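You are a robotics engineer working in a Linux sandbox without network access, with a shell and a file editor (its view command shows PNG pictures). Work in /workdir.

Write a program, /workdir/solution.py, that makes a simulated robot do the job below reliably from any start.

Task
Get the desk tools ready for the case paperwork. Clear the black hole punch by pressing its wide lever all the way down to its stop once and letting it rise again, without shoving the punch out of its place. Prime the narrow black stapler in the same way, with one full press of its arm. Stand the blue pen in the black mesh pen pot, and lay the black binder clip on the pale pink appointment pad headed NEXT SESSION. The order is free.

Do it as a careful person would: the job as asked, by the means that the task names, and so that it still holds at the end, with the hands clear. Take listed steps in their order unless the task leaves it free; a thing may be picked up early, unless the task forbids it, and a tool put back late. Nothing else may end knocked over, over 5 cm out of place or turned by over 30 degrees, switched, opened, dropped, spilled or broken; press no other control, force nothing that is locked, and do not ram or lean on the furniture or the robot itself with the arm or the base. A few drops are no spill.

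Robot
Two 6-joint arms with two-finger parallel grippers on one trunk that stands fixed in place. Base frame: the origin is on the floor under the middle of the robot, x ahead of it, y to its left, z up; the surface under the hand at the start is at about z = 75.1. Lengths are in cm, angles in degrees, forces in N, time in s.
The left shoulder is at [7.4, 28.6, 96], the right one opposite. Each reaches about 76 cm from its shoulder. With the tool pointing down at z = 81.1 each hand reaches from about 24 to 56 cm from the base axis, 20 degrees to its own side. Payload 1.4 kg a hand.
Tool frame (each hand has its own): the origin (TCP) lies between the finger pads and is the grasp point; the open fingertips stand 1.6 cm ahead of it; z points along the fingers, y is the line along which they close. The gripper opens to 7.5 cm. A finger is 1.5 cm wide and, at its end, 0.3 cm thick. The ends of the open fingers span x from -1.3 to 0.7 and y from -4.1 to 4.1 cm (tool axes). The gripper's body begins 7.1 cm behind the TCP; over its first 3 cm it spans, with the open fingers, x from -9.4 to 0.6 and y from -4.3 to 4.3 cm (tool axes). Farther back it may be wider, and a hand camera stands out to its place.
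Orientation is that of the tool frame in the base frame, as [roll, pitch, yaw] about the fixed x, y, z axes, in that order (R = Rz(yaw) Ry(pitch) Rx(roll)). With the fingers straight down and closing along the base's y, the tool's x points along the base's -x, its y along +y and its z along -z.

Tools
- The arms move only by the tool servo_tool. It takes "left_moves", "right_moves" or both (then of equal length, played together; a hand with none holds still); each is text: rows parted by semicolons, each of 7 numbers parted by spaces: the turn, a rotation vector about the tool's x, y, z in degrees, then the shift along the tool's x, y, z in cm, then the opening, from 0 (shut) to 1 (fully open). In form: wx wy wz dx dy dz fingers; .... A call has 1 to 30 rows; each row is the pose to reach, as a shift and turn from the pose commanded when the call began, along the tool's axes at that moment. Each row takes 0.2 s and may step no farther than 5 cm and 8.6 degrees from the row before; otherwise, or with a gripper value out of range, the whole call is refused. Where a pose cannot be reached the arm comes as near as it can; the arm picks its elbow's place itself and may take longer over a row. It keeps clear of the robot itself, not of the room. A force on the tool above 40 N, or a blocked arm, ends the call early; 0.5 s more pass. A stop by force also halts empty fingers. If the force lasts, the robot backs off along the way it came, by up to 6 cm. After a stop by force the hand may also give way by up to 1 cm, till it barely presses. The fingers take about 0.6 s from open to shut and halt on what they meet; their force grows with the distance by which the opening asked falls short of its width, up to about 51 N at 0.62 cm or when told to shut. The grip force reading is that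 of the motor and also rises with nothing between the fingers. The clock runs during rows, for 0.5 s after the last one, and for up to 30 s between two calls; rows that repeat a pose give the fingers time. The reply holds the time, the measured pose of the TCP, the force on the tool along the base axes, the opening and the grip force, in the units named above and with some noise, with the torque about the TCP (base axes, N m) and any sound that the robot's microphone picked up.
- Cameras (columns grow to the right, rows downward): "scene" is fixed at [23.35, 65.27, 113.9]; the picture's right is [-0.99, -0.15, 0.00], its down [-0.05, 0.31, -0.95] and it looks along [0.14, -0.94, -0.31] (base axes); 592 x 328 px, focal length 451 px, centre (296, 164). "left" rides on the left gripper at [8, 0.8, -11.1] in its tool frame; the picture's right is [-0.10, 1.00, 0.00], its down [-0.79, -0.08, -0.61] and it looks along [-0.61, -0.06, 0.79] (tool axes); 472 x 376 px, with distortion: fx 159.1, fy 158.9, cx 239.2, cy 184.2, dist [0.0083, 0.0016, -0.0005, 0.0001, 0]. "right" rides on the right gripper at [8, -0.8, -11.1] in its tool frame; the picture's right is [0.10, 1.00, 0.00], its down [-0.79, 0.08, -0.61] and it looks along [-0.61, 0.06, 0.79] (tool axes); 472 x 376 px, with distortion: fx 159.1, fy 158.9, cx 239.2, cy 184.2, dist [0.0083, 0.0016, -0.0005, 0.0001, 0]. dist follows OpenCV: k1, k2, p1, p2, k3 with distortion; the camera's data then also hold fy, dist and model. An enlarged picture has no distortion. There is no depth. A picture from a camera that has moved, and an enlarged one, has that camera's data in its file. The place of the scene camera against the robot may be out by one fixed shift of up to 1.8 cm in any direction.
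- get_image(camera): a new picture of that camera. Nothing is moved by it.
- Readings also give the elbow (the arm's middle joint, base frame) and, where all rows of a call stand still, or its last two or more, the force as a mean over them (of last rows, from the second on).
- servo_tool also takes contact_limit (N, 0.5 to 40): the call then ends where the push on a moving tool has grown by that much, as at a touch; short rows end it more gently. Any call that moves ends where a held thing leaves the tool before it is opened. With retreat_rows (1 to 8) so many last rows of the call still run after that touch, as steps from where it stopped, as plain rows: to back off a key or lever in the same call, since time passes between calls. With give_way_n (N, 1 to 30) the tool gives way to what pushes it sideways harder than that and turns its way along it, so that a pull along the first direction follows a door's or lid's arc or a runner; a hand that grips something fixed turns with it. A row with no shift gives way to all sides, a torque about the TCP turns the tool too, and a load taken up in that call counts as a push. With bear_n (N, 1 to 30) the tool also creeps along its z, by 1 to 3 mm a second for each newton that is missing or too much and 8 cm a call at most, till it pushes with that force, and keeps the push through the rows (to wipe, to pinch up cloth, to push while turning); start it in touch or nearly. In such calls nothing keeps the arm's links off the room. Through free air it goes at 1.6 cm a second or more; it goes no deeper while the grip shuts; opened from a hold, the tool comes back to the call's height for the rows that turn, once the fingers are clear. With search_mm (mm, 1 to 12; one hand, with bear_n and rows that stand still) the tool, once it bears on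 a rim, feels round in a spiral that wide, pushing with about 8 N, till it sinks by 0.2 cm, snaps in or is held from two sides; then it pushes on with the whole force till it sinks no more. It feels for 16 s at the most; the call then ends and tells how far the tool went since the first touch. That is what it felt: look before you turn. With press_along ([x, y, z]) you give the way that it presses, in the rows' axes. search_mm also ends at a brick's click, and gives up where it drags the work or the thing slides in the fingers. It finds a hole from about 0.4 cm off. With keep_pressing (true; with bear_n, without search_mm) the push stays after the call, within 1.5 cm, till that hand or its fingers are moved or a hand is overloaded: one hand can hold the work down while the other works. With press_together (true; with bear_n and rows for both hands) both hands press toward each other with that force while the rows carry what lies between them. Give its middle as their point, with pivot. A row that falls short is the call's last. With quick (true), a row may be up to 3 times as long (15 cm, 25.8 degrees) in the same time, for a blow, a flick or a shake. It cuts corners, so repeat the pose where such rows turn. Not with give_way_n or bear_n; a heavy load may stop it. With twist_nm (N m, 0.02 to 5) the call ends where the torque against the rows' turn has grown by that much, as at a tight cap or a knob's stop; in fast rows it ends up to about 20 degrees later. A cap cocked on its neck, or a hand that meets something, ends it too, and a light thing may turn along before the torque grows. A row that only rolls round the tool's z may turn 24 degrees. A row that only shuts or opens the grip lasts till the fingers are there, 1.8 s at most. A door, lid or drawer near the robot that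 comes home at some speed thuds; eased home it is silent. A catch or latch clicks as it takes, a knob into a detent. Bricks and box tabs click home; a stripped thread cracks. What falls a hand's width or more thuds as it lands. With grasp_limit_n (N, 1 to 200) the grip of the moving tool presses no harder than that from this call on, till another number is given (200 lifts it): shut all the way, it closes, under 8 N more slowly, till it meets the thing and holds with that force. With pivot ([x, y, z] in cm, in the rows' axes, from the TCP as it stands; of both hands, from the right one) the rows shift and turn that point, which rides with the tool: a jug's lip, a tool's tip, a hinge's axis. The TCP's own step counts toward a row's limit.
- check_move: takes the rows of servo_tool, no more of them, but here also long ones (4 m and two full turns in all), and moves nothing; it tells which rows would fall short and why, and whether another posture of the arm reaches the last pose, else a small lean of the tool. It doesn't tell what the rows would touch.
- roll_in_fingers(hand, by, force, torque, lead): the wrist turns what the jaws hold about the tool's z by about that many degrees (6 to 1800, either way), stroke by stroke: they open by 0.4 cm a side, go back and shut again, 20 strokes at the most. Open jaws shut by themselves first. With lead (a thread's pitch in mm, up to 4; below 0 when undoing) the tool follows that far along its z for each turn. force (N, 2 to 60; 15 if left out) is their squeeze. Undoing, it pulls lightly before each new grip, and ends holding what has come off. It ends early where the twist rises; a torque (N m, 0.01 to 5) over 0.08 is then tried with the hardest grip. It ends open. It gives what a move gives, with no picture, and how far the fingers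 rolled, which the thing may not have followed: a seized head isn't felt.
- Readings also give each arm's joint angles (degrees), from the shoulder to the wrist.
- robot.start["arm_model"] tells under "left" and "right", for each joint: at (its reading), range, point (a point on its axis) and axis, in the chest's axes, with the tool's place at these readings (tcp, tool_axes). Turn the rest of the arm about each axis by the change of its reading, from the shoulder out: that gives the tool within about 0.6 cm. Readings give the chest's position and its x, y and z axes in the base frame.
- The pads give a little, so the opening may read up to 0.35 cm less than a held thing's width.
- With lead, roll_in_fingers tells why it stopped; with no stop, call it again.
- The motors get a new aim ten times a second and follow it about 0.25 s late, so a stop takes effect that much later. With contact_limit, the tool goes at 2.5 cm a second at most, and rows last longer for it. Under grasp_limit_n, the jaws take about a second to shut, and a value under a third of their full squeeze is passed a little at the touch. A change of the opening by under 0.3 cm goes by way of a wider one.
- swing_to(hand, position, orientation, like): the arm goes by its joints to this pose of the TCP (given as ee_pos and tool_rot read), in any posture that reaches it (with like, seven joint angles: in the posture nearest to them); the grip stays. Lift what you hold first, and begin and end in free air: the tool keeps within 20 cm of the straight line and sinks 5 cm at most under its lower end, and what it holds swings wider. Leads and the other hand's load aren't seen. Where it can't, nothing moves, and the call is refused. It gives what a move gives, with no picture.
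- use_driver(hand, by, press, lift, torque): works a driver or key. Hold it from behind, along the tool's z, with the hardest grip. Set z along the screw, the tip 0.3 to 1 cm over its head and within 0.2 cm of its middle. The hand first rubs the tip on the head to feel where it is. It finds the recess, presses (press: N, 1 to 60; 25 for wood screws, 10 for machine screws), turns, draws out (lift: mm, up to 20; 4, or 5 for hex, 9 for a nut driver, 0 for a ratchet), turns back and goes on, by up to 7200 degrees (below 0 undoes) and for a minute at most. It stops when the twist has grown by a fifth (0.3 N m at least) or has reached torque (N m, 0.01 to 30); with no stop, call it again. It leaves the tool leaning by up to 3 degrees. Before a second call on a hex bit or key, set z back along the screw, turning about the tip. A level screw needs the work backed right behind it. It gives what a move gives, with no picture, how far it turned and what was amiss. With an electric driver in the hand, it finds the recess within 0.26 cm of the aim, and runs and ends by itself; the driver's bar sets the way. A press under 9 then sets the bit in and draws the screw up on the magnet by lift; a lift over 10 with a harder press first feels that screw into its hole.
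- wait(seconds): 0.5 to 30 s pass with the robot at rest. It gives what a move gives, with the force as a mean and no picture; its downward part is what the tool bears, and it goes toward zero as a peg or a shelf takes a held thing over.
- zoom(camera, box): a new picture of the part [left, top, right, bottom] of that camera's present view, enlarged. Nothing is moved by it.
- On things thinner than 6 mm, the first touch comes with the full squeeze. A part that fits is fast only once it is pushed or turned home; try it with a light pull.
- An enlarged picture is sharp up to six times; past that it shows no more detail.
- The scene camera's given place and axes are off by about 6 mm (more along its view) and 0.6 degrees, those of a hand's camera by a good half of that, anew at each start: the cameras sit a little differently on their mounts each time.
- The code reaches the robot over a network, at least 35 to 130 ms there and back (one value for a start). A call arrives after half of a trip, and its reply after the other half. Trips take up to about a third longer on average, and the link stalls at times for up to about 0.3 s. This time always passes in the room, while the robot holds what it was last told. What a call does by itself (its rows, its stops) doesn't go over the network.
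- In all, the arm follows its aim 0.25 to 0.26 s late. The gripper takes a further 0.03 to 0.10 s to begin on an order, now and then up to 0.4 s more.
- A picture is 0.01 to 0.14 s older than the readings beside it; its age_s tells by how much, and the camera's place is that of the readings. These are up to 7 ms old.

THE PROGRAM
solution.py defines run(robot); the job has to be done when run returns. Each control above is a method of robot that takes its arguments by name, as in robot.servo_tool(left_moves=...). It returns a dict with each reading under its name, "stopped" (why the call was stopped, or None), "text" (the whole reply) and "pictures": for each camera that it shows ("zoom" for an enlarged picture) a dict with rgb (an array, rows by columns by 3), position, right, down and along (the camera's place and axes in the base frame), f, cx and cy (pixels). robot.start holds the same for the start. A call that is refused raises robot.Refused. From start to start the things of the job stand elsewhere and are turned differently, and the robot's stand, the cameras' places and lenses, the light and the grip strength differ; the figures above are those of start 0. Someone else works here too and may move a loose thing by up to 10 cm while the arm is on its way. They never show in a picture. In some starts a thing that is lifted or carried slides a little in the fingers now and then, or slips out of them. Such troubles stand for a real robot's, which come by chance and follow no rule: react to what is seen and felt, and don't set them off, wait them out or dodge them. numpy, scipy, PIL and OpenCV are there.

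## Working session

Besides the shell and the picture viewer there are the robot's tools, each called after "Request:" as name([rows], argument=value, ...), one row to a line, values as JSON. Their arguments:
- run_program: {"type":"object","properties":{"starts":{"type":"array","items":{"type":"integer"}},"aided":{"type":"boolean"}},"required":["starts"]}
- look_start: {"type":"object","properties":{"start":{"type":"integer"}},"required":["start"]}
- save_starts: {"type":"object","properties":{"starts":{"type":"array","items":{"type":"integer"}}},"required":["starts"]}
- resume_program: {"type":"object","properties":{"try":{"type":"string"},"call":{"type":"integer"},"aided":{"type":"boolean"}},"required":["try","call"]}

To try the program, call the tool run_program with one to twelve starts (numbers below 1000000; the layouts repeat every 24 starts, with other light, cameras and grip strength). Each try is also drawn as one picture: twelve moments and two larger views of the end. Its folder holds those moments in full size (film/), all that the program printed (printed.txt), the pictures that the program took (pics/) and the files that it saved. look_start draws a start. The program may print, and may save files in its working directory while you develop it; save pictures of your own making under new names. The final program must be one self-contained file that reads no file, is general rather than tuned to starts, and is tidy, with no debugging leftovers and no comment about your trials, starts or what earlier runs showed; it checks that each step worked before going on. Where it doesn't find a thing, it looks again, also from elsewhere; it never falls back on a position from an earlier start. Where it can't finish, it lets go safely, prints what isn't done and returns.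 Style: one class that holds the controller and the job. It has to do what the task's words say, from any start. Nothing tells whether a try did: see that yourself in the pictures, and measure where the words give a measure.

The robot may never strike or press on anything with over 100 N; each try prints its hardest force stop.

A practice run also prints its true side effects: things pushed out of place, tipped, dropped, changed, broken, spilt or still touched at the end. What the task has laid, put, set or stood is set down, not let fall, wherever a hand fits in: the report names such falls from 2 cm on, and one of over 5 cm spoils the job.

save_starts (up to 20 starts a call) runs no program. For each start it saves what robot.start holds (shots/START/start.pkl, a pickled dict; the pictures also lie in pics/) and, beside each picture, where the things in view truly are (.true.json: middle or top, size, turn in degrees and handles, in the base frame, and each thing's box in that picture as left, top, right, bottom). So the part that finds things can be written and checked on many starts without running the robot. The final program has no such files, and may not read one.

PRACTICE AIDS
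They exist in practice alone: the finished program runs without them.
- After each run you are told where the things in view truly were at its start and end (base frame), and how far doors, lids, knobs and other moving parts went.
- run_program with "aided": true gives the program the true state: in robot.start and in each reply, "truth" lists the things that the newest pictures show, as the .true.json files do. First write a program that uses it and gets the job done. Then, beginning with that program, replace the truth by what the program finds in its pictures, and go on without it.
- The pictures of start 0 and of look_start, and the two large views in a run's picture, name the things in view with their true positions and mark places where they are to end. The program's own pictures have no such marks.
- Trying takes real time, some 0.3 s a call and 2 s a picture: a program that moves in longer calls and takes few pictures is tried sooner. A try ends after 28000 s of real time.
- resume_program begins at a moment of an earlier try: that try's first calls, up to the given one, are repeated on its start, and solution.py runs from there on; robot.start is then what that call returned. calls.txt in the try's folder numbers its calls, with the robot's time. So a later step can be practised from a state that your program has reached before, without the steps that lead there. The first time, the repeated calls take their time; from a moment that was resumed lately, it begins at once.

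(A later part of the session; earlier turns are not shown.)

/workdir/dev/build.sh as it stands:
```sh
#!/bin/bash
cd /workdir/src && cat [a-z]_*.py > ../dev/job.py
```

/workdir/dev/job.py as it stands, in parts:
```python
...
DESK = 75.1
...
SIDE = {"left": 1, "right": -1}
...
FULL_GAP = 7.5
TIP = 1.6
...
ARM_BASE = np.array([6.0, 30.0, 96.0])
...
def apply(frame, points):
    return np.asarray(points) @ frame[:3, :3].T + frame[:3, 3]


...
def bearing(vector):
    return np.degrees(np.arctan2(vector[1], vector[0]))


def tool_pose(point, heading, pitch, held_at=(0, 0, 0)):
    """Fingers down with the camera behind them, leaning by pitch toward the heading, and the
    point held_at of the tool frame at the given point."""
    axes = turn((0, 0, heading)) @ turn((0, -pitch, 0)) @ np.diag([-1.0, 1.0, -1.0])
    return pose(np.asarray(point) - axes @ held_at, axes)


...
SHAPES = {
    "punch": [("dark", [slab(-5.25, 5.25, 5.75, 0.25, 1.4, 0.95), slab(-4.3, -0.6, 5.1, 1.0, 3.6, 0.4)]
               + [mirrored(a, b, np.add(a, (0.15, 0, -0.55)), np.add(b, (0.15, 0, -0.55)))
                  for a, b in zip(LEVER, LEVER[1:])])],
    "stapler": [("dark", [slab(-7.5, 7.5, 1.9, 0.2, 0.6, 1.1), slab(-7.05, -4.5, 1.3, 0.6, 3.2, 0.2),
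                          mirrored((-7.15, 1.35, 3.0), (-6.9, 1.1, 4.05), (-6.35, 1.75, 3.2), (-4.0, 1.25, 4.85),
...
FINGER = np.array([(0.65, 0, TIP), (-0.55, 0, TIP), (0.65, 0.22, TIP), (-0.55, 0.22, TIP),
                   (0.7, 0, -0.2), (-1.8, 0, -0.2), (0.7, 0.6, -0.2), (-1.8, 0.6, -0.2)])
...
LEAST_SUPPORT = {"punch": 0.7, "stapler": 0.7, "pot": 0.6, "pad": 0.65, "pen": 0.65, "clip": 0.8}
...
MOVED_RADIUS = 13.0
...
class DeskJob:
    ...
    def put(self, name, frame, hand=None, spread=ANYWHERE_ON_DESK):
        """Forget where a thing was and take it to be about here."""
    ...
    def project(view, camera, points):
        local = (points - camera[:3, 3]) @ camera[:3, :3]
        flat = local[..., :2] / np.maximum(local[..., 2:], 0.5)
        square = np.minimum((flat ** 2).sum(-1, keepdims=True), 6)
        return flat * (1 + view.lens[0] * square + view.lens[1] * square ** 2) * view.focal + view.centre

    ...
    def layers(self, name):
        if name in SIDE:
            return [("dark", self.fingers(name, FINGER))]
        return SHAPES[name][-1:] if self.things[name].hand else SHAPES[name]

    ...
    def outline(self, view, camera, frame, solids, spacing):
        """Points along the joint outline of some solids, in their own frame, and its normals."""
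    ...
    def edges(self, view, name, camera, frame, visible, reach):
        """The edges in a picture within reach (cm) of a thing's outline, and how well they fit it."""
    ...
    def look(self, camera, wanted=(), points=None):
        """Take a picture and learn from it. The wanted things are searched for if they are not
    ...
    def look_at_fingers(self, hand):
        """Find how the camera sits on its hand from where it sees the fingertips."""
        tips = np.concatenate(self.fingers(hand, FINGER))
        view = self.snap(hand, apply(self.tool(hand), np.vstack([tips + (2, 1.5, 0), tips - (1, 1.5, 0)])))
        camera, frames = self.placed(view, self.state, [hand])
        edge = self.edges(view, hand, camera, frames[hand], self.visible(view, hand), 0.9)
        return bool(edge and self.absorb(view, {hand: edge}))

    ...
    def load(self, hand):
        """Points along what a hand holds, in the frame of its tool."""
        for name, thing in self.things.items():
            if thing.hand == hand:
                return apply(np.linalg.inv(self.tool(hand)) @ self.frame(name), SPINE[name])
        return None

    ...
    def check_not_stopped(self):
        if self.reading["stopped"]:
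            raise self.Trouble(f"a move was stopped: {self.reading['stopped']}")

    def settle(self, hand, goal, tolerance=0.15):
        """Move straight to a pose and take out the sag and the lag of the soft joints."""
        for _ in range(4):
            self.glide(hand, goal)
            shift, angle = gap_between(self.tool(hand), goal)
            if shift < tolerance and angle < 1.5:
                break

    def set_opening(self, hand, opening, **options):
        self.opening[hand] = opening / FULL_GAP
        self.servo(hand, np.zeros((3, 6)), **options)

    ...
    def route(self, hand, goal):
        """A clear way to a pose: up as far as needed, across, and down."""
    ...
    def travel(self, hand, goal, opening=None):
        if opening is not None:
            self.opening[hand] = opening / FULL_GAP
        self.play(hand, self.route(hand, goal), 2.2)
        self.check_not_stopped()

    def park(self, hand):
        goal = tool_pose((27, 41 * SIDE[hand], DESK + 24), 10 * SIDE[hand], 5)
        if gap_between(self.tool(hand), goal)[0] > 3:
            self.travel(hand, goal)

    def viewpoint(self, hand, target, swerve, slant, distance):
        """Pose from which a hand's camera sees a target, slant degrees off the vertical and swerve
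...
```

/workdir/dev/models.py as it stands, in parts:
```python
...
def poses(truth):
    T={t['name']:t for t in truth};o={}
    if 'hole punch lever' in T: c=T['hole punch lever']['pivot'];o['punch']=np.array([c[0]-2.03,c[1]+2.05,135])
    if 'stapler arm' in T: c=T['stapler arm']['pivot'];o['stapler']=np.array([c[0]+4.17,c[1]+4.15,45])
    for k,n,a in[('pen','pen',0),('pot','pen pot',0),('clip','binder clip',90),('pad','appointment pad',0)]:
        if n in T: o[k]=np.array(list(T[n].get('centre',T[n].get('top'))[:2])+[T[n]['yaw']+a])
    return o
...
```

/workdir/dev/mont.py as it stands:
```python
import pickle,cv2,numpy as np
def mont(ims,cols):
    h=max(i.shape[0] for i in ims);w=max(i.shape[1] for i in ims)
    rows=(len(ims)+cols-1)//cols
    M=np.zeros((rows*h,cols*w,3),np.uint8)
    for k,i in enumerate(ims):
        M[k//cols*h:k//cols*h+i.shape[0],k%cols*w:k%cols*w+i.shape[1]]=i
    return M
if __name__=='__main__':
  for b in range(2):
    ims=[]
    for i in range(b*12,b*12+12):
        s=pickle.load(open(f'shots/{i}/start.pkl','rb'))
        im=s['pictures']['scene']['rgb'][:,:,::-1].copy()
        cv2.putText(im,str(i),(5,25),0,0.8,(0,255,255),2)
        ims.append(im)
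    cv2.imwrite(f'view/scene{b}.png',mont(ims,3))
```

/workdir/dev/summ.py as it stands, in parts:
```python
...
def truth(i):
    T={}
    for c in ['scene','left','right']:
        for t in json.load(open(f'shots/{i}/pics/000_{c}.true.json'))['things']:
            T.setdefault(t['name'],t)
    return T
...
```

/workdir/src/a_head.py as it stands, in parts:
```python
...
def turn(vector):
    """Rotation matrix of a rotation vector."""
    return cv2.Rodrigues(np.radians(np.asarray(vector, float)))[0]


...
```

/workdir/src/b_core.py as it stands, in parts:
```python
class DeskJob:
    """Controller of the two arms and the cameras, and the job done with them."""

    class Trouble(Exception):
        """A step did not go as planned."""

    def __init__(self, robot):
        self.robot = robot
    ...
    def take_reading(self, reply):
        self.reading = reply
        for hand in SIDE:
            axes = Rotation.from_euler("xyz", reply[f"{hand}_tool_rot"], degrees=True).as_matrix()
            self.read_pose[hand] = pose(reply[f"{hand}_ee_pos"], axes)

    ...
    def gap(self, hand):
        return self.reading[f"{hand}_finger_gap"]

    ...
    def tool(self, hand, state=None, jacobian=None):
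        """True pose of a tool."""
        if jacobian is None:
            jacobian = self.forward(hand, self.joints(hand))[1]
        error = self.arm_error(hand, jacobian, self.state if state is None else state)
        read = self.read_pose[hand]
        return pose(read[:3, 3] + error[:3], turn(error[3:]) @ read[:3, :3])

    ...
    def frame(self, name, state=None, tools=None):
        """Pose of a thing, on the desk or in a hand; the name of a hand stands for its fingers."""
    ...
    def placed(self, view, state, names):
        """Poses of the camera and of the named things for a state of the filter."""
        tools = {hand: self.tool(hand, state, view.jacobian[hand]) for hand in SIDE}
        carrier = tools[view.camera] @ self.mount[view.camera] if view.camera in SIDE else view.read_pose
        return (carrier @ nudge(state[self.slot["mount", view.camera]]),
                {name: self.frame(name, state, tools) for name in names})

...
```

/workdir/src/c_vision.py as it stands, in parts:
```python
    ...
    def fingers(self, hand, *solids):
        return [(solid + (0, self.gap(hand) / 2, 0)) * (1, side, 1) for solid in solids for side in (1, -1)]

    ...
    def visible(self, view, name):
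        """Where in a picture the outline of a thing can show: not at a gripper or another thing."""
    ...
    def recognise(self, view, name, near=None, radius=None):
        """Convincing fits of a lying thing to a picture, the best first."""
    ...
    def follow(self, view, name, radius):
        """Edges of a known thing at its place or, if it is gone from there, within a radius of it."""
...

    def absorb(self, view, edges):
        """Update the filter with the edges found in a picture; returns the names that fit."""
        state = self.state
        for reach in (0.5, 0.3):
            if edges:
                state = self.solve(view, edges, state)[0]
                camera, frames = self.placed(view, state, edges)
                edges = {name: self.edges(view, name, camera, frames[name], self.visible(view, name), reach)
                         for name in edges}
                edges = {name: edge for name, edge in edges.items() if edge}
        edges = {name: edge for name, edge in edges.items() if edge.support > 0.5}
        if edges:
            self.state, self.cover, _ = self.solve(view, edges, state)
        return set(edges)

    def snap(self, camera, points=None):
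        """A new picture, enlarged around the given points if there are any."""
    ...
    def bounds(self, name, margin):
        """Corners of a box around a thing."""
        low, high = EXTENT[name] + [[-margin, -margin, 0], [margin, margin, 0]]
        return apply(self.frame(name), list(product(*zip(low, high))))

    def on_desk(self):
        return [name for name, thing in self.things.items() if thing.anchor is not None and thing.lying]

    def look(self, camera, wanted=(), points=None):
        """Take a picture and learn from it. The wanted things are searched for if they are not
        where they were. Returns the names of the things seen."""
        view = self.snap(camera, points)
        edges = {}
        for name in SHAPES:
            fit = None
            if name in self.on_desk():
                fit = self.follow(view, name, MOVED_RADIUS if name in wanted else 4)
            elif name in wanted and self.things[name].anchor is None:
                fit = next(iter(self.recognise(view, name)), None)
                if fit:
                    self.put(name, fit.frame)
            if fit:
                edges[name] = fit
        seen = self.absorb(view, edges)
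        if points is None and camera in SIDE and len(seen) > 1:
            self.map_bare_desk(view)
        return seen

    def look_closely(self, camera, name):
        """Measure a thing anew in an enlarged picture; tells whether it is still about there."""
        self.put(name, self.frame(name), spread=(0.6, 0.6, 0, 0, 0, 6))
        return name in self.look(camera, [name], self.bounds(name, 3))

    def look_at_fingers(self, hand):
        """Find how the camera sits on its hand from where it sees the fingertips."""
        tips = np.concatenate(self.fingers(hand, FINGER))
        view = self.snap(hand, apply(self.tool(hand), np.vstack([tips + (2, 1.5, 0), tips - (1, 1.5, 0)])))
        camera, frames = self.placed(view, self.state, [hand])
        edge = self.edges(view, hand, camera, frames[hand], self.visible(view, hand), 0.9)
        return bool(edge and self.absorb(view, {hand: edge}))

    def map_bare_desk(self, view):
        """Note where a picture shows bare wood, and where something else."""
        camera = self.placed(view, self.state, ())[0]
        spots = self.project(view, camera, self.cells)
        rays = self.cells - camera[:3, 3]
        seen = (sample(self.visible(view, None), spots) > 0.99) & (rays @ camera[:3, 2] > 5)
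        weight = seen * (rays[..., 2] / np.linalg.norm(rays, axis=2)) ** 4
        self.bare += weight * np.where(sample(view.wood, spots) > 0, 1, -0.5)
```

```bash
cd /workdir; python3 - <<'EOF'
import re
s=open('src/b_core.py').read()
s=s.replace('''    class Trouble(Exception):
        """A step did not go as planned."""

''','')
open('src/b_core.py','w').write(s)
s=open('src/d_motion.py').read().replace('self.Trouble','RuntimeError')
open('src/d_motion.py','w').write(s)
EOF
cat > src/e_job.py <<'EOF'

    # ---------------------------------------------------------------- finding things

    def missing(self):
        return [name for name, thing in self.things.items() if thing.anchor is None]

    def survey(self, hand):
        """Look over the desk from several places, which also shows the errors of the arm."""
        self.look_at_fingers(hand)
        self.look(hand, self.missing())
        target = np.array([44, 4 if hand == "left" else -12, DESK])
        for swerve, slant, distance in ((-30, 38, 38), (0, 26, 36), (30, 38, 38)):
            goal = self.viewpoint(hand, target, swerve * SIDE[hand], slant, distance)
            if goal is not None:
                self.travel(hand, goal)
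                self.look(hand, self.missing())
EOF
cat > dev/devrun.py <<'EOF'
import sys,pickle,time,os,traceback,importlib
import numpy as np,cv2
import job
from job import *
import models
np.set_printoptions(precision=2,suppress=True,linewidth=200)
def tposes(T):
    P=models.poses(T)
    if 'clip' in P:
        a=np.radians(P['clip'][2]);P['clip'][:2]-=1.5*np.array([np.cos(a),np.sin(a)])
    return P
class Rec:
    def __init__(s,robot):
        s.r=robot;s.start=robot.start;s.log=[];s.Refused=robot.Refused;s.truth={}
        s.note(robot.start)
    def note(s,rep):
        for t in rep.get('truth',[]) or []: s.truth[t['name']]=t
    def __getattr__(s,name):
        f=getattr(s.r,name)
        def g(**k):
            rep=f(**k);s.log.append((name,k,rep));s.note(rep);return rep
        return g
class Replay:
    class Refused(Exception): pass
    def __init__(s,path):
        s.start,s.calls=pickle.load(open(path,'rb'));s.i=0
    def __getattr__(s,name):
        def g(**k):
            if s.i>=len(s.calls): raise SystemExit('replay ended')
            n,kk,rep=s.calls[s.i];s.i+=1
            if n!=name: raise SystemExit(f'replay differs at {s.i}: {n} vs {name}')
            return rep
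        return g
COL=dict(punch=(0,255,0),stapler=(255,255,0),pot=(0,255,255),pad=(255,0,255),pen=(0,128,255),clip=(0,0,255),left=(255,255,255),right=(255,255,255))
class Dev(DeskJob):
    out='.';verbose=1
    def __init__(s,robot):
        s.npic=0;s.t0=time.process_time();super().__init__(robot)
    def develop(s,camera,picture):
        v=super().develop(camera,picture);v.rgb=picture['rgb'];s.last=v;return v
    def absorb(s,view,edges):
        before={n:e.support for n,e in edges.items()}
        r=super().absorb(view,edges)
        s.overlay(view,r)
        if s.verbose:
            P=tposes(list(s.robot.truth.values()));o=[]
            for n in edges:
                t=f'{n}{"" if n in r else "(x)"} {before[n]:.2f}'
                if n in P and s.things[n].lying:
                    f=s.frame(n);d=f[:2,3]-P[n][:2];m=180 if n=='pad' else 360;da=(bearing(f[:3,0])-P[n][2]+m/2)%m-m/2
                    t+=f' [{d[0]:.1f} {d[1]:.1f} {0 if n=="pot" else da:.0f}]'
                o.append(t)
            print(f'  pic{s.npic-1} c{len(s.robot.log)} {view.camera} f{view.focal[0]:.0f}:',' | '.join(o))
        return r
    def overlay(s,view,seen):
        im=cv2.resize(np.ascontiguousarray(view.rgb[:,:,::-1]),None,fx=2,fy=2,interpolation=cv2.INTER_CUBIC)
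        names=[n for n in SHAPES if s.things[n].anchor is not None]+([view.camera] if view.camera in SIDE else [])
        cam,fr=s.placed(view,s.state,names)
        for n in names:
            if (fr[n][:3,3]-cam[:3,3])@cam[:3,2]<4: continue
            pts,_=s.outline(view,cam,fr[n],s.layers(n)[0][1],4 if n in seen else 10)
            if len(pts):
                for p in s.project(view,cam,apply(fr[n],pts)): 
                    if abs(p).max()<5000: cv2.circle(im,(int(p[0]*2+1),int(p[1]*2+1)),1,COL[n],-1)
        cv2.putText(im,f'{s.npic} {view.camera}',(5,25),0,0.8,(0,255,255),2)
        cv2.imwrite(f'{s.out}/ov{s.npic:02d}.jpg',im,[1,85]);s.npic+=1
    def servo(s,hand,rows,**k):
        super().servo(hand,rows,**k)
        if s.verbose>1 or s.reading['stopped']:
            r=s.reading;t=s.tool(hand)
            print(f'   c{len(s.robot.log)} t{r["clock"]} {hand} n{len(rows)} at',t[:3,3],'read',r[f'{hand}_ee_pos'],'F',r[f'{hand}_ft_force'],'gap',s.gap(hand),r['stopped'] or '')
    def report(s):
        for h in SIDE: print(h,'arm',s.state[s.slot['arm',h]],'mount',s.state[s.slot['mount',h]])
        print('cpu',time.process_time()-s.t0,'calls',len(s.robot.log))
def run(robot,body):
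    rec=Rec(robot);J=Dev(rec)
    try: body(J)
    except Exception: traceback.print_exc(file=sys.stdout)
    finally:
        pickle.dump((rec.start,rec.log),open('log.pkl','wb'));J.report()
def replay(folder,body,verbose=1):
    rec=Rec(Replay(folder+'/log.pkl'));J=Dev(rec);J.verbose=verbose;J.out='/workdir/view/rp';os.makedirs(J.out,exist_ok=True)
    try: body(J)
    except SystemExit as e: print(e)
    return J
EOF
cat > dev/exp1.py <<'EOF'
from devrun import *
def body(J):
    J.verbose=2
    J.survey('left');J.park('left');J.survey('right')
    J.look('scene')
    cv2.imwrite('bare.png',cv2.resize(((J.bare>0)*255).astype(np.uint8)[::-1,::-1],None,fx=4,fy=4,interpolation=0))
EOF
cat > solution.py <<'EOF'
import sys; sys.path.insert(0,'/workdir/dev')
import devrun, exp1
def run(robot): devrun.run(robot, exp1.body)
EOF
dev/build.sh; cd dev; OMP_NUM_THREADS=1 python3 -c "
import pickle
from devrun import *
s=pickle.load(open('../shots/0/start.pkl','rb'))
J=DeskJob(SimpleNamespace(start=s))
for h in SIDE:
  target = np.array([44, 4 if h == 'left' else -12, DESK])
  for swerve, slant, distance in ((-30, 38, 38), (0, 26, 36), (30, 38, 38)):
    g=J.viewpoint(h,target,swerve*SIDE[h],slant,distance)
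    print(h,swerve,None if g is None else (g[:3,3],len(J.route(h,g))))
J.route('left',tool_pose((27, 41, DESK + 24), 10, 5))
"
```

```text
left -30 (array([38.11, 14.37, 97.57]), 40)
left 0 (array([38.51,  6.75, 97.76]), 22)
left 30 (array([32.07,  4.08, 97.57]), 11)
right -30 (array([ 36.54, -21.28,  97.58]), 27)
right 0 (array([ 38.15, -13.82,  97.76]), 18)
right 30 None
```

Request:
run_program(starts=[0,3], aided=true)

```text
start 0: the program ran to its end; ended at 34 s after 18 calls; force stops 0; side effects: none; picture: runs/007_start0/film.png
truly, at the start (base frame, cm): hole punch lever middle [38.4, -10.3, 80.9], turned to -0.0 degrees (shut 0.0, open 16.0); stapler arm middle [25.5, -19.8, 79.2], turned to -0.0 degrees (shut 0.0, open 9.0); pen middle [48.2, 6.7, 75.6], turned -143.0 degrees; pen pot top [55.6, -0.1, 75.5], turned 147.0 degrees; binder clip middle [18.8, -7.5, 75.9], turned 132.0 degrees; appointment pad middle [53.5, -21.8, 75.5], turned -147.0 degrees; green tapping pad middle [30.4, -37.5, 79.4], slid to -0.0 (shut 0.0, open 0.6); stapler middle [25.6, -19.7, 76.7], turned -135.0 degrees; counter pointer middle [33.5, -43.9, 78.9], turned to 0.0 degrees (shut 0.0, open 243.0); yellow tapping pad middle [25.5, -42.4, 79.4], slid to -0.0 (shut 0.0, open 0.6); hole punch middle [39.2, -11.0, 77.0], turned -135.0 degrees; tap counter middle [28.3, -45.3, 76.9], turned -135.0 degrees; red tapping pad middle [20.5, -47.4, 79.4], slid to -0.0 (shut 0.0, open 0.6); zero button middle [26.5, -51.0, 79.3], slid to -0.0 (shut 0.0, open 0.6); ink pad middle [57.0, -34.0, 75.7], turned -135.0 degrees; hourglass middle [55.9, -46.0, 81.3], turned -135.0 degrees
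truly, at the end (base frame, cm): hole punch lever middle [38.4, -10.3, 80.9], turned to -0.0 degrees (shut 0.0, open 16.0); stapler arm middle [25.5, -19.8, 79.2], turned to -0.0 degrees (shut 0.0, open 9.0); pen middle [48.2, 6.7, 75.6], turned -143.0 degrees; pen pot top [55.6, -0.1, 75.5], turned 147.0 degrees; binder clip middle [18.8, -7.5, 75.9], turned 132.0 degrees; appointment pad middle [53.5, -21.8, 75.5], turned -147.0 degrees; hole punch middle [39.2, -11.0, 77.0], turned -135.0 degrees; stapler middle [25.6, -19.7, 76.7], turned -135.0 degrees; pen pot middle [55.6, -0.1, 80.0], turned 147.0 degrees; green tapping pad middle [30.4, -37.5, 79.4], slid to -0.0 (shut 0.0, open 0.6); yellow tapping pad middle [25.5, -42.4, 79.4], slid to -0.0 (shut 0.0, open 0.6); counter pointer middle [33.5, -43.9, 78.9], turned to 0.0 degrees (shut 0.0, open 243.0); ink pad middle [57.0, -34.0, 75.7], turned -135.0 degrees; tap counter middle [28.3, -45.3, 76.9], turned -135.0 degrees; red tapping pad middle [20.5, -47.4, 79.4], slid to -0.0 (shut 0.0, open 0.6); zero button middle [26.5, -51.0, 79.3], slid to -0.0 (shut 0.0, open 0.6)
truly, parts that move: hole punch lever turns from 0 (shut) to 16 (open) degrees: -0 at the start, -0 to -0 on the way, -0 at the end; stapler arm turns from 0 (shut) to 9 (open) degrees: -0 at the start, -0 to -0 on the way, -0 at the end; green tapping pad slides from 0 (shut) to 6 (open) mm: -0 at the start, -0 to -0 on the way, -0 at the end; counter pointer turns from 0 (shut) to 243 (open) degrees: 0 at the start, 0 to 0 on the way, 0 at the end; yellow tapping pad slides from 0 (shut) to 6 (open) mm: -0 at the start, -0 to -0 on the way, -0 at the end; red tapping pad slides from 0 (shut) to 6 (open) mm: -0 at the start, -0 to -0 on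 the way, -0 at the end; zero button slides from 0 (shut) to 6 (open) mm: -0 at the start, -0 to -0 on the way, -0 at the end; ink pad lid turns from 0 (shut) to 180 (open) degrees: 180 at the start, 180 to 180 on the way, 180 at the end
  pic0 c1 left f530: left 0.26
  pic1 c2 left f159: stapler 0.86 [0.3 0.9 2] | pot 1.00 [-0.8 1.8 0] | pad 0.66 [-22.0 -20.2 15] | pen 0.88 [-0.9 1.4 1] | clip 1.00 [-0.2 0.6 2]
   c3 t8.1 left n22 at [38.1  14.31 97.33] read [37.79, 14.09, 98.03] F [0.4, -1.7, -0.3] gap 7.5 
  pic2 c4 left f159: stapler 1.00 [0.4 1.0 2] | pot 1.00 [-0.4 2.0 0] | pen 0.88 [-0.5 1.6 1] | clip 1.00 [-0.0 0.7 2]
   c5 t12.6 left n13 at [38.6   6.96 98.24] read [38.24, 6.86, 98.75] F [-4.2, 4.0, -2.3] gap 7.5 
  pic3 c6 left f159: punch 1.00 [-0.2 1.3 1] | stapler 0.99 [0.0 1.0 1] | pot 0.86 [-0.4 1.6 0] | pen 0.96 [-0.4 1.4 -0] | clip 0.90 [-0.2 0.9 2]
   c7 t16.9 left n13 at [32.28  3.86 97.13] read [31.84, 3.66, 97.57] F [3.2, -2.0, 1.3] gap 7.5 
  pic4 c8 left f159: punch 0.89 [-0.2 1.3 1] | stapler 1.00 [0.0 1.0 1] | pot 1.00 [-0.4 1.5 0] | pen 0.92 [-0.3 1.4 -0]
   c9 t22.5 left n24 at [26.88 40.84 98.95] read [27.07, 40.34, 99.49] F [2.2, 0.5, 0.2] gap 7.5 
  pic5 c10 right f508: right 0.45
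  pic6 c11 right f159: punch 0.92 [-0.0 0.7 1] | stapler 1.00 [0.2 0.5 1] | pot 0.97 [-0.2 1.0 0] | pen 0.86 [-0.2 0.9 0]
   c12 t26.7 right n16 at [ 36.65 -21.48  97.36] read [36.37, -22.22, 97.2] F [3.6, -0.7, 1.7] gap 7.5 
  pic7 c13 right f159: punch 0.95 [-0.2 0.8 1] | stapler 1.00 [-0.0 0.7 1] | pot 1.00 [-0.3 1.0 0] | pen 1.00 [-0.3 0.9 -0] | clip 1.00 [-0.2 0.6 1]
   c14 t30.1 right n13 at [ 37.96 -13.74  97.99] read [37.88, -14.39, 97.92] F [-3.3, -2.5, -1.6] gap 7.5 
  pic8 c15 right f159: punch 0.91 [-0.1 0.8 0] | pot 1.00 [-0.2 1.0 0]
   c16 t33.5 right n13 at [ 32.54 -10.13  97.35] read [32.61, -10.95, 97.18] F [2.7, 2.5, 1.4] gap 7.5 
  pic9 c17 right f159: punch 0.94 [-0.1 0.8 0] | pot 1.00 [-0.1 1.0 0] | pen 0.96 [-0.1 0.9 -0]
  pic10 c18 scene f451: stapler 1.00 [0.0 0.5 0] | clip 0.96 [-0.1 0.5 1]
left arm [ 0.4  -0.05  0.06 -0.58  2.02 -1.31  0.16 -0.52 -0.44] mount [-0.13  0.17 -0.16 -0.29  0.08  0.05]
right arm [ 0.37 -0.17 -0.31 -0.63 -0.29  1.04 -0.23  0.1  -0.08] mount [-0.1   0.19 -0.18 -0.06 -0.03  0.04]
cpu 6.460522098 calls 18

start 3: the program ran to its end; ended at 34 s after 18 calls; force stops 0; side effects: none; picture: runs/007_start3/film.png
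truly, at the start (base frame, cm): hole punch lever middle [44.0, -11.8, 80.9], turned to -0.0 degrees (shut 0.0, open 16.0); stapler arm middle [31.0, -21.3, 79.2], turned to -0.0 degrees (shut 0.0, open 9.0); pen middle [55.9, 15.0, 75.6], turned 47.0 degrees; pen pot top [60.7, 5.0, 75.5], turned -172.0 degrees; binder clip middle [40.8, 6.2, 75.9], turned 95.0 degrees; appointment pad middle [67.8, -12.6, 75.5], turned -109.0 degrees; stapler middle [31.1, -21.2, 76.7], turned -135.0 degrees; hole punch middle [44.7, -12.6, 77.0], turned -135.0 degrees; green tapping pad middle [33.9, -41.0, 79.4], slid to -0.0 (shut 0.0, open 0.6); yellow tapping pad middle [29.0, -46.0, 79.4], slid to -0.0 (shut 0.0, open 0.6); counter pointer middle [37.0, -47.4, 78.9], turned to 0.0 degrees (shut 0.0, open 243.0); tap counter middle [31.8, -48.8, 76.9], turned -135.0 degrees; red tapping pad middle [24.1, -50.9, 79.4], slid to -0.0 (shut 0.0, open 0.6); pen pot middle [60.7, 5.0, 80.0], turned -172.0 degrees; zero button middle [30.1, -54.5, 79.3], slid to -0.0 (shut 0.0, open 0.6); ink pad middle [62.5, -35.6, 75.7], turned -135.0 degrees
truly, at the end (base frame, cm): hole punch lever middle [44.0, -11.8, 80.9], turned to -0.0 degrees (shut 0.0, open 16.0); stapler arm middle [31.0, -21.3, 79.2], turned to -0.0 degrees (shut 0.0, open 9.0); pen middle [55.9, 15.0, 75.6], turned 47.0 degrees; pen pot top [60.7, 5.0, 75.5], turned -172.0 degrees; binder clip middle [40.8, 6.2, 75.9], turned 95.0 degrees; appointment pad middle [67.8, -12.6, 75.5], turned -109.0 degrees; hole punch middle [44.7, -12.6, 77.0], turned -135.0 degrees; stapler middle [31.1, -21.2, 76.7], turned -135.0 degrees; green tapping pad middle [33.9, -41.0, 79.4], slid to -0.0 (shut 0.0, open 0.6); pen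 pot middle [60.7, 5.0, 80.0], turned -172.0 degrees; counter pointer middle [37.0, -47.4, 78.9], turned to 0.0 degrees (shut 0.0, open 243.0); tap counter middle [31.8, -48.8, 76.9], turned -135.0 degrees; ink pad middle [62.5, -35.6, 75.7], turned -135.0 degrees
truly, parts that move: hole punch lever turns from 0 (shut) to 16 (open) degrees: -0 at the start, -0 to -0 on the way, -0 at the end; stapler arm turns from 0 (shut) to 9 (open) degrees: -0 at the start, -0 to -0 on the way, -0 at the end; green tapping pad slides from 0 (shut) to 6 (open) mm: -0 at the start, -0 to -0 on the way, -0 at the end; yellow tapping pad slides from 0 (shut) to 6 (open) mm: -0 at the start, -0 to -0 on the way, -0 at the end; counter pointer turns from 0 (shut) to 243 (open) degrees: 0 at the start, 0 to 0 on the way, 0 at the end; red tapping pad slides from 0 (shut) to 6 (open) mm: -0 at the start, -0 to -0 on the way, -0 at the end; zero button slides from 0 (shut) to 6 (open) mm: -0 at the start, -0 to -0 on the way, -0 at the end; top desk drawer slides from 0 (shut) to 400 (open) mm: 0 at the start, 0 to 0 on the way, 0 at the end
  pic0 c1 left f526: left 0.01
  pic1 c2 left f159: stapler 0.99 [-0.1 -1.6 -1] | pen 1.00 [1.3 -1.7 -1] | clip 1.00 [0.9 -1.6 178]
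   c3 t7.9 left n21 at [37.97 14.31 97.94] read [38.2, 14.52, 98.13] F [-0.1, -0.2, 2.0] gap 7.5 
  pic2 c4 left f159: punch 0.99 [-0.3 -1.1 -1] | stapler 1.00 [-0.3 -1.3 2] | pot 0.73 [-0.3 -0.9 0] | pen 0.94 [-0.6 -0.8 2] | clip 1.00 [-0.4 -1.0 180]
   c5 t12.6 left n13 at [38.69  6.7  97.58] read [39.43, 6.94, 97.81] F [-3.0, 3.9, -2.9] gap 7.5 
  pic3 c6 left f159: punch 1.00 [-0.6 -1.3 -1] | stapler 1.00 [-0.8 -1.2 1] | pad 1.00 [-0.0 -1.9 -1] | pen 0.94 [-0.5 -1.0 1] | clip 1.00 [-0.5 -1.1 180]
   c7 t16.1 left n13 at [32.01  4.03 96.99] read [32.76, 3.87, 97.25] F [3.1, -2.7, 1.5] gap 7.5 
  pic4 c8 left f159: punch 0.97 [-0.9 -1.3 -1] | stapler 0.97 [-1.0 -1.0 0] | pot 1.00 [-0.5 -1.3 0] | pad 1.00 [-0.3 -1.8 -1] | pen 0.90 [-0.7 -1.1 1] | clip 1.00 [-0.6 -1.1 179]
   c9 t21.8 left n24 at [27.12 40.97 99.11] read [27.45, 41.98, 99.37] F [2.0, -0.6, 1.1] gap 7.5 
  pic5 c10 right f508: right 0.25
  pic6 c11 right f159: punch 0.99 [-0.1 -0.7 -0] | stapler 0.99 [-0.2 -0.7 1] | pad 0.89 [0.4 -0.9 -0] | clip 1.00 [-0.1 -0.6 180]
   c12 t26.4 right n18 at [ 36.77 -21.34  97.43] read [37.15, -20.61, 97.42] F [4.1, 2.0, 2.2] gap 7.5 
  pic7 c13 right f159: punch 0.93 [-0.2 -0.6 -0] | stapler 0.92 [-0.3 -0.5 0] | pot 1.00 [0.1 -0.5 0] | pad 1.00 [0.3 -0.7 -1] | pen 0.92 [-0.1 -0.2 1] | clip 1.00 [-0.0 -0.4 179]
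   c14 t29.8 right n13 at [ 38.15 -13.91  98.01] read [38.51, -13.21, 97.97] F [-3.2, -2.4, -1.2] gap 7.5 
  pic8 c15 right f159: punch 0.98 [-0.2 -0.6 -0] | pot 0.88 [0.1 -0.4 0] | clip 0.89 [-0.1 -0.5 179]
   c16 t33.3 right n13 at [ 32.32 -10.29  97.28] read [32.53, -9.52, 97.19] F [4.7, 3.7, 1.8] gap 7.5 
  pic9 c17 right f159: punch 0.99 [-0.1 -0.6 -0] | stapler 0.97 [-0.3 -0.5 0] | pad 0.98 [0.3 -0.7 -1] | pen 1.00 [-0.1 -0.2 1] | clip 1.00 [-0.1 -0.5 179]
  pic10 c18 scene f451: punch 0.82 [-0.2 -0.4 -0] | stapler 0.82 [-0.3 -0.4 1] | pot 0.78 [0.0 -0.2 0] | pad 0.87 [0.1 -0.4 -0] | pen 0.93 [-0.2 0.0 1] | clip 0.92 [-0.1 -0.3 179]
left arm [-0.69  0.24  0.67  1.67 -2.14  0.78  0.48  0.26  0.45] mount [-0.28 -0.22  0.42 -0.01 -0.12  0.06]
right arm [ 0.01 -0.38  0.32  0.11  1.24  0.02 -0.34 -0.22 -0.09] mount [-0.19 -0.06  0.46 -0.25 -0.05  0.24]
cpu 5.710031668 calls 18
```

```bash
cd /workdir; cat > dev/ov.py <<'EOF'
import sys,cv2,glob
from mont import mont
# usage: ov.py cols scale folder:n,n,n ...
cols=int(sys.argv[1]);sc=float(sys.argv[2]);ims=[]
for a in sys.argv[3:]:
    f,ns=a.split(':')
    f=f if '/' in f else sorted(glob.glob(f'/workdir/runs/{f}'))[-1]
    for n in ns.split(','):
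        im=cv2.imread(f'{f}/ov{int(n):02d}.jpg');ims.append(cv2.resize(im,None,fx=sc,fy=sc,interpolation=cv2.INTER_AREA))
cv2.imwrite('/workdir/view/a.png',mont(ims,cols))
EOF
cd dev; python3 ov.py 3 0.62 007_start0:0,5,1 007_start3:0,5,3
```

```text
(no output)
```

View /workdir/view/a.png

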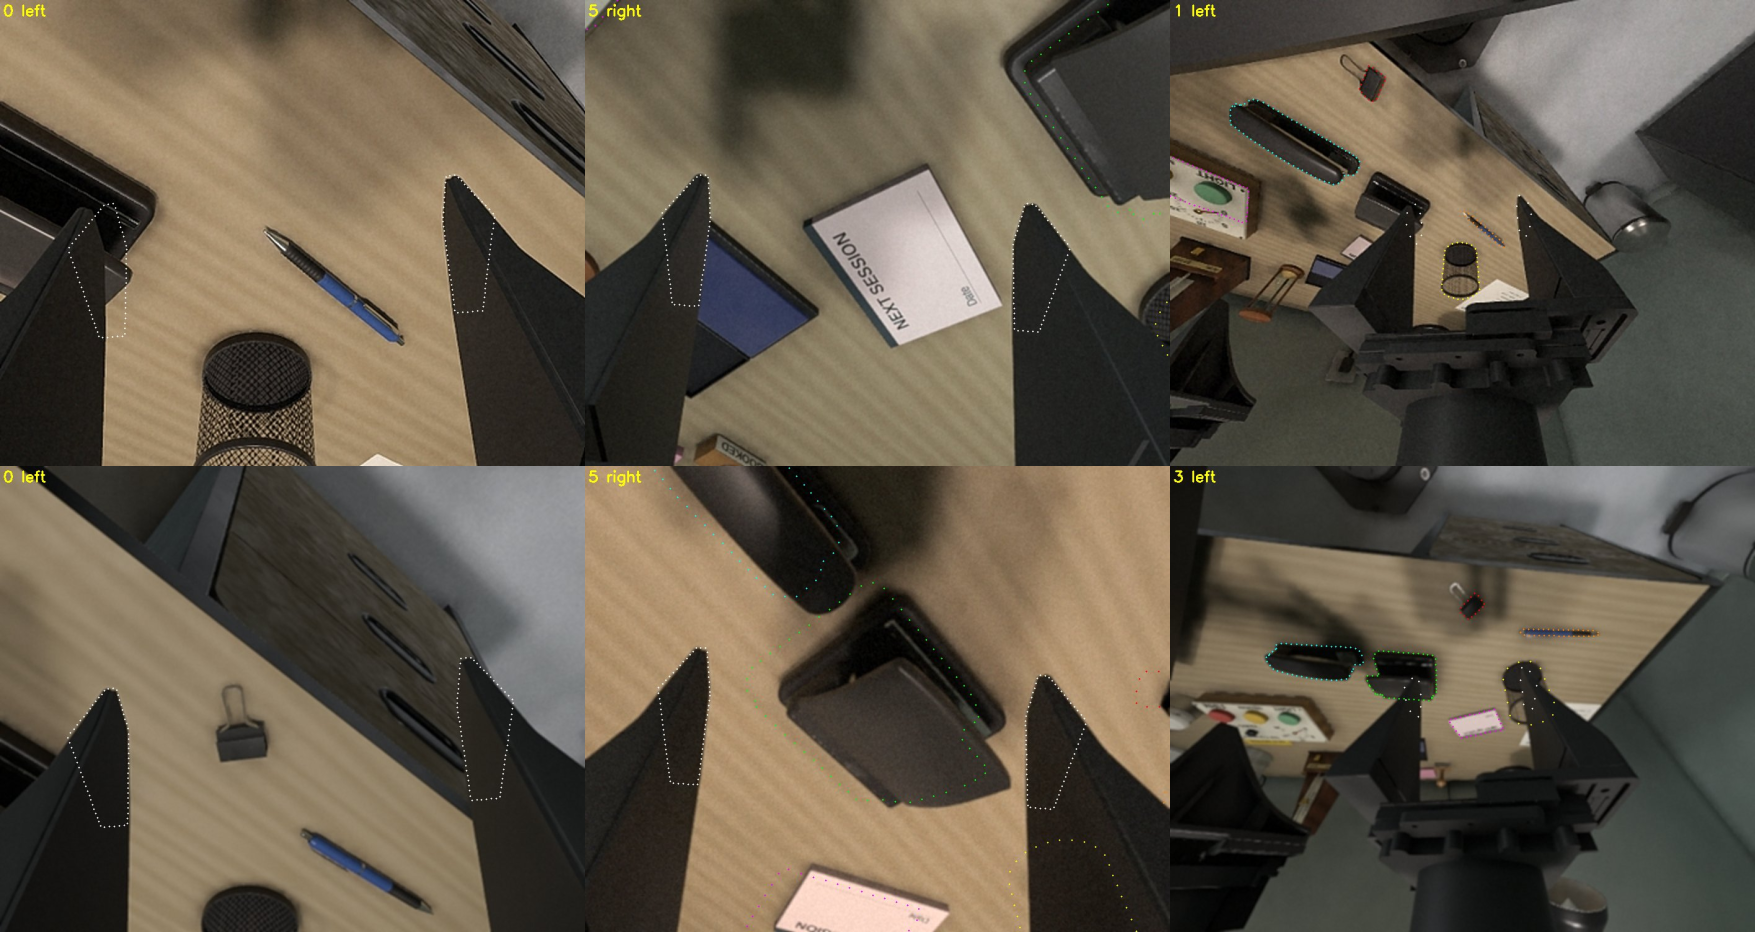

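```bash
cd /workdir; python3 - <<'EOF'
s=open('src/c_vision.py').read()
old=s[s.index('    def look(self, camera'):s.index('    def map_bare_desk')]
new='''    def look(self, camera, wanted=(), points=None):
        """Take a picture and learn from it. The wanted things are searched for if they are not
        where they were. Returns the names of the things seen."""
        view = self.snap(camera, points)
        fits = {name: self.follow(view, name, MOVED_RADIUS if name in wanted else 4) for name in self.on_desk()}
        seen = self.absorb(view, {name: fit for name, fit in fits.items() if fit})
        seen |= {name for name in wanted if self.things[name].anchor is None and self.discover(view, name)}
        if points is None and camera in SIDE and len(seen) > 1:
            self.map_bare_desk(view)
        return seen

    def discover(self, view, name):
        """Search a whole picture for a thing; a find counts once an enlarged picture bears it out."""
        tried = []
        for fit in self.recognise(view, name):
            if len(tried) == 3 or any(np.linalg.norm(fit.frame[:3, 3] - place) < 2 for place in tried):
                continue
            tried.append(fit.frame[:3, 3])
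            self.put(name, fit.frame)
            close = self.snap(view.camera, self.bounds(name, 3))
            for sure in self.recognise(close, name, fit.frame, 1.5)[:1]:
                if sure.support > LEAST_SUPPORT[name] + 0.1:
                    self.put(name, sure.frame)
                    if self.absorb(close, {name: sure}):
                        return True
            self.things[name].anchor = None
        return False

    def look_closely(self, camera, name):
        """Measure a thing anew in an enlarged picture; tells whether it is still about there."""
        self.put(name, self.frame(name), spread=(0.6, 0.6, 0, 0, 0, 6))
        return name in self.look(camera, [name], self.bounds(name, 3))

    def look_at_fingers(self, hand):
        """Find how the camera sits on its hand from where it sees the fingertips. That needs a
        light ground behind both of them."""
        tips = np.concatenate(self.fingers(hand, FINGER))
        view = self.snap(hand, apply(self.tool(hand), np.vstack([tips + (2, 1.5, 0), tips - (1, 1.5, 0)])))
        camera, frames = self.placed(view, self.state, [hand])
        edge = self.edges(view, hand, camera, frames[hand], self.visible(view, hand), 0.9)
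        return bool(edge and self.absorb(view, {hand: edge}, 0.88))

'''
s=s.replace(old,new)
s=s.replace("def absorb(self, view, edges):","def absorb(self, view, edges, support=0.5):").replace("if edge.support > 0.5}","if edge.support > support}")
open('src/c_vision.py','w').write(s)

s=open('dev/devrun.py').read()
s=s.replace('''    def absorb(s,view,edges):
        before={n:e.support for n,e in edges.items()}
        r=super().absorb(view,edges)
''','''    def absorb(s,view,edges,*a):
        r=super().absorb(view,edges,*a)
        cam,fr=s.placed(view,s.state,edges)
        before={n:getattr(s.edges(view,n,cam,fr[n],s.visible(view,n),0.3),'support',0) for n in edges}
''')
s=s.replace('''    rec=Rec(robot);J=Dev(rec)
    try: body(J)
    except Exception: traceback.print_exc(file=sys.stdout)
    finally:
''','''    rec=Rec(robot);J=Dev(rec);keep=sys.stdout;sys.stdout=open('log.txt','w',buffering=1)
    try: body(J)
    except Exception: traceback.print_exc(file=sys.stdout);print(traceback.format_exc()[-300:],file=keep)
    finally:
''').replace(";J.report()",";J.report();sys.stdout=keep")
open('dev/devrun.py','w').write(s)
EOF
cat > src/e_job.py <<'EOF'

    # ---------------------------------------------------------------- finding things

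    def missing(self):
        return [name for name, thing in self.things.items() if thing.anchor is None]

    def survey(self, hand):
        """Look over the desk from several places, which also shows the errors of the arm."""
        target = np.array([44, 4 if hand == "left" else -12, DESK])
        mounted = False
        for view in (None, (-30, 38, 38), (0, 26, 36), (30, 38, 38)):
            if view:
                goal = self.viewpoint(hand, target, view[0] * SIDE[hand], *view[1:])
                if goal is None:
                    continue
                self.travel(hand, goal)
            mounted = mounted or self.look_at_fingers(hand)
            self.look(hand, self.missing())
EOF
cat > dev/exp1.py <<'EOF'
from devrun import *
LEV={"punch": ((-2.9,0,3.4),(3.7,0,7.2),16),"stapler":((-5.85,0,2.4),(4.0,0,5.8),9)}
def body(J):
    J.survey('left');J.park('left');J.survey('right')
    h='right'
    for name in LEV:
        pivot,handle,travel=map(np.array,LEV[name])
        def at(angle,extra=0):
            p=apply(J.frame(name),pivot+turn((0,angle,0))@(handle-pivot))+(0,0,extra)
            return tool_pose(p,hd,10,(0,0,TIP))
        hd=bearing(apply(J.frame(name),handle)-ARM_BASE*(1,-1,1))
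        J.travel(h,at(0,9),FULL_GAP)
        print(J.look_closely(h,name))
        J.verbose=2
        J.set_opening(h,0)
        J.settle(h,at(0,1.0))
        print(J.look_closely(h,name))
        J.settle(h,at(0,1.0))
        d=at(travel)[:3,3]-at(0)[:3,3];d/=np.linalg.norm(d)
        z0=J.tool(h)[:3,3].copy();total=0;J.verbose=1
        for k in range(22):
            step=J.read_pose[h][:3,:3].T@(0.4*(d if k>2 and k<9 else np.array([0,0,-1.])));total+=0.4
            J.servo(h,[np.r_[0,0,0,step/2],np.r_[0,0,0,step],np.r_[0,0,0,step],np.r_[0,0,0,step]])
            r=J.reading
            rep=J.robot.get_image(camera='scene')
            lev=J.robot.truth['hole punch lever' if name=='punch' else 'stapler arm']
            print(f'{total:.1f}',J.tool(h)[:3,3]-z0,'F',r['right_ft_force'],r.get('right_mean force'),'lever',lev['now'],lev['pivot'],'rot',r['right_tool_rot'],r['text'][:0],r['stopped'])
            if r['stopped'] or r['right_ft_force'][2]>33: break
        print(r['text'])
        up=J.read_pose[h][:3,:3].T@np.array([0,0,1.])
        J.verbose=2
        J.servo(h,[np.r_[0,0,0,up*x] for x in np.linspace(0.4,total+2,20)])
        J.verbose=1
EOF
dev/build.sh
```

```text
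(no output)
```

Request:
run_program(starts=[0], aided=true)

```text
start 0: the program ran to its end; ended at 133 s after 151 calls; force stops 0; side effects: none; picture: runs/008_start0/film.png
truly, at the start (base frame, cm): hole punch lever middle [38.4, -10.3, 80.9], turned to -0.0 degrees (shut 0.0, open 16.0); stapler arm middle [25.5, -19.8, 79.2], turned to -0.0 degrees (shut 0.0, open 9.0); pen middle [48.2, 6.7, 75.6], turned -143.0 degrees; pen pot top [55.6, -0.1, 75.5], turned 147.0 degrees; binder clip middle [18.8, -7.5, 75.9], turned 132.0 degrees; appointment pad middle [53.5, -21.8, 75.5], turned -147.0 degrees; green tapping pad middle [30.4, -37.5, 79.4], slid to -0.0 (shut 0.0, open 0.6); stapler middle [25.6, -19.7, 76.7], turned -135.0 degrees; counter pointer middle [33.5, -43.9, 78.9], turned to 0.0 degrees (shut 0.0, open 243.0); yellow tapping pad middle [25.5, -42.4, 79.4], slid to -0.0 (shut 0.0, open 0.6); hole punch middle [39.2, -11.0, 77.0], turned -135.0 degrees; tap counter middle [28.3, -45.3, 76.9], turned -135.0 degrees; red tapping pad middle [20.5, -47.4, 79.4], slid to -0.0 (shut 0.0, open 0.6); zero button middle [26.5, -51.0, 79.3], slid to -0.0 (shut 0.0, open 0.6); ink pad middle [57.0, -34.0, 75.7], turned -135.0 degrees; hourglass middle [55.9, -46.0, 81.3], turned -135.0 degrees
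truly, at the end (base frame, cm): hole punch lever middle [38.5, -10.3, 80.9], turned to -0.0 degrees (shut 0.0, open 16.0); stapler arm middle [25.6, -19.7, 79.2], turned to -0.0 degrees (shut 0.0, open 9.0); pen middle [48.2, 6.7, 75.6], turned -143.0 degrees; pen pot top [55.6, -0.1, 75.5], turned 147.0 degrees; binder clip middle [18.8, -7.5, 75.9], turned 132.0 degrees; appointment pad middle [53.5, -21.8, 75.5], turned -147.0 degrees; stapler middle [25.7, -19.6, 76.7], turned -135.0 degrees; hole punch middle [39.2, -11.0, 77.0], turned -135.0 degrees; green tapping pad middle [30.4, -37.5, 79.4], slid to -0.0 (shut 0.0, open 0.6); yellow tapping pad middle [25.5, -42.4, 79.4], slid to -0.0 (shut 0.0, open 0.6); tap counter middle [28.3, -45.3, 76.9], turned -135.0 degrees; pen pot middle [55.6, -0.1, 80.0], turned 147.0 degrees; red tapping pad middle [20.5, -47.4, 79.4], slid to -0.0 (shut 0.0, open 0.6); ink pad middle [57.0, -34.0, 75.7], turned -135.0 degrees; zero button middle [26.5, -51.0, 79.3], slid to -0.0 (shut 0.0, open 0.6); hourglass middle [55.9, -46.0, 81.3], turned -135.0 degrees
truly, parts that move: hole punch lever turns from 0 (shut) to 16 (open) degrees: -0 at the start, -0 to 16 on the way, -0 at the end; stapler arm turns from 0 (shut) to 9 (open) degrees: -0 at the start, -0 to 9 on the way, -0 at the end; green tapping pad slides from 0 (shut) to 6 (open) mm: -0 at the start, -0 to -0 on the way, -0 at the end; counter pointer turns from 0 (shut) to 243 (open) degrees: 0 at the start, 0 to 0 on the way, 0 at the end; yellow tapping pad slides from 0 (shut) to 6 (open) mm: -0 at the start, -0 to -0 on the way, -0 at the end; red tapping pad slides from 0 (shut) to 6 (open) mm: -0 at the start, -0 to -0 on the way, -0 at the end; zero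 button slides from 0 (shut) to 6 (open) mm: -0 at the start, -0 to -0 on the way, -0 at the end; ink pad lid turns from 0 (shut) to 180 (open) degrees: 180 at the start, 180 to 180 on the way, 180 at the end
```

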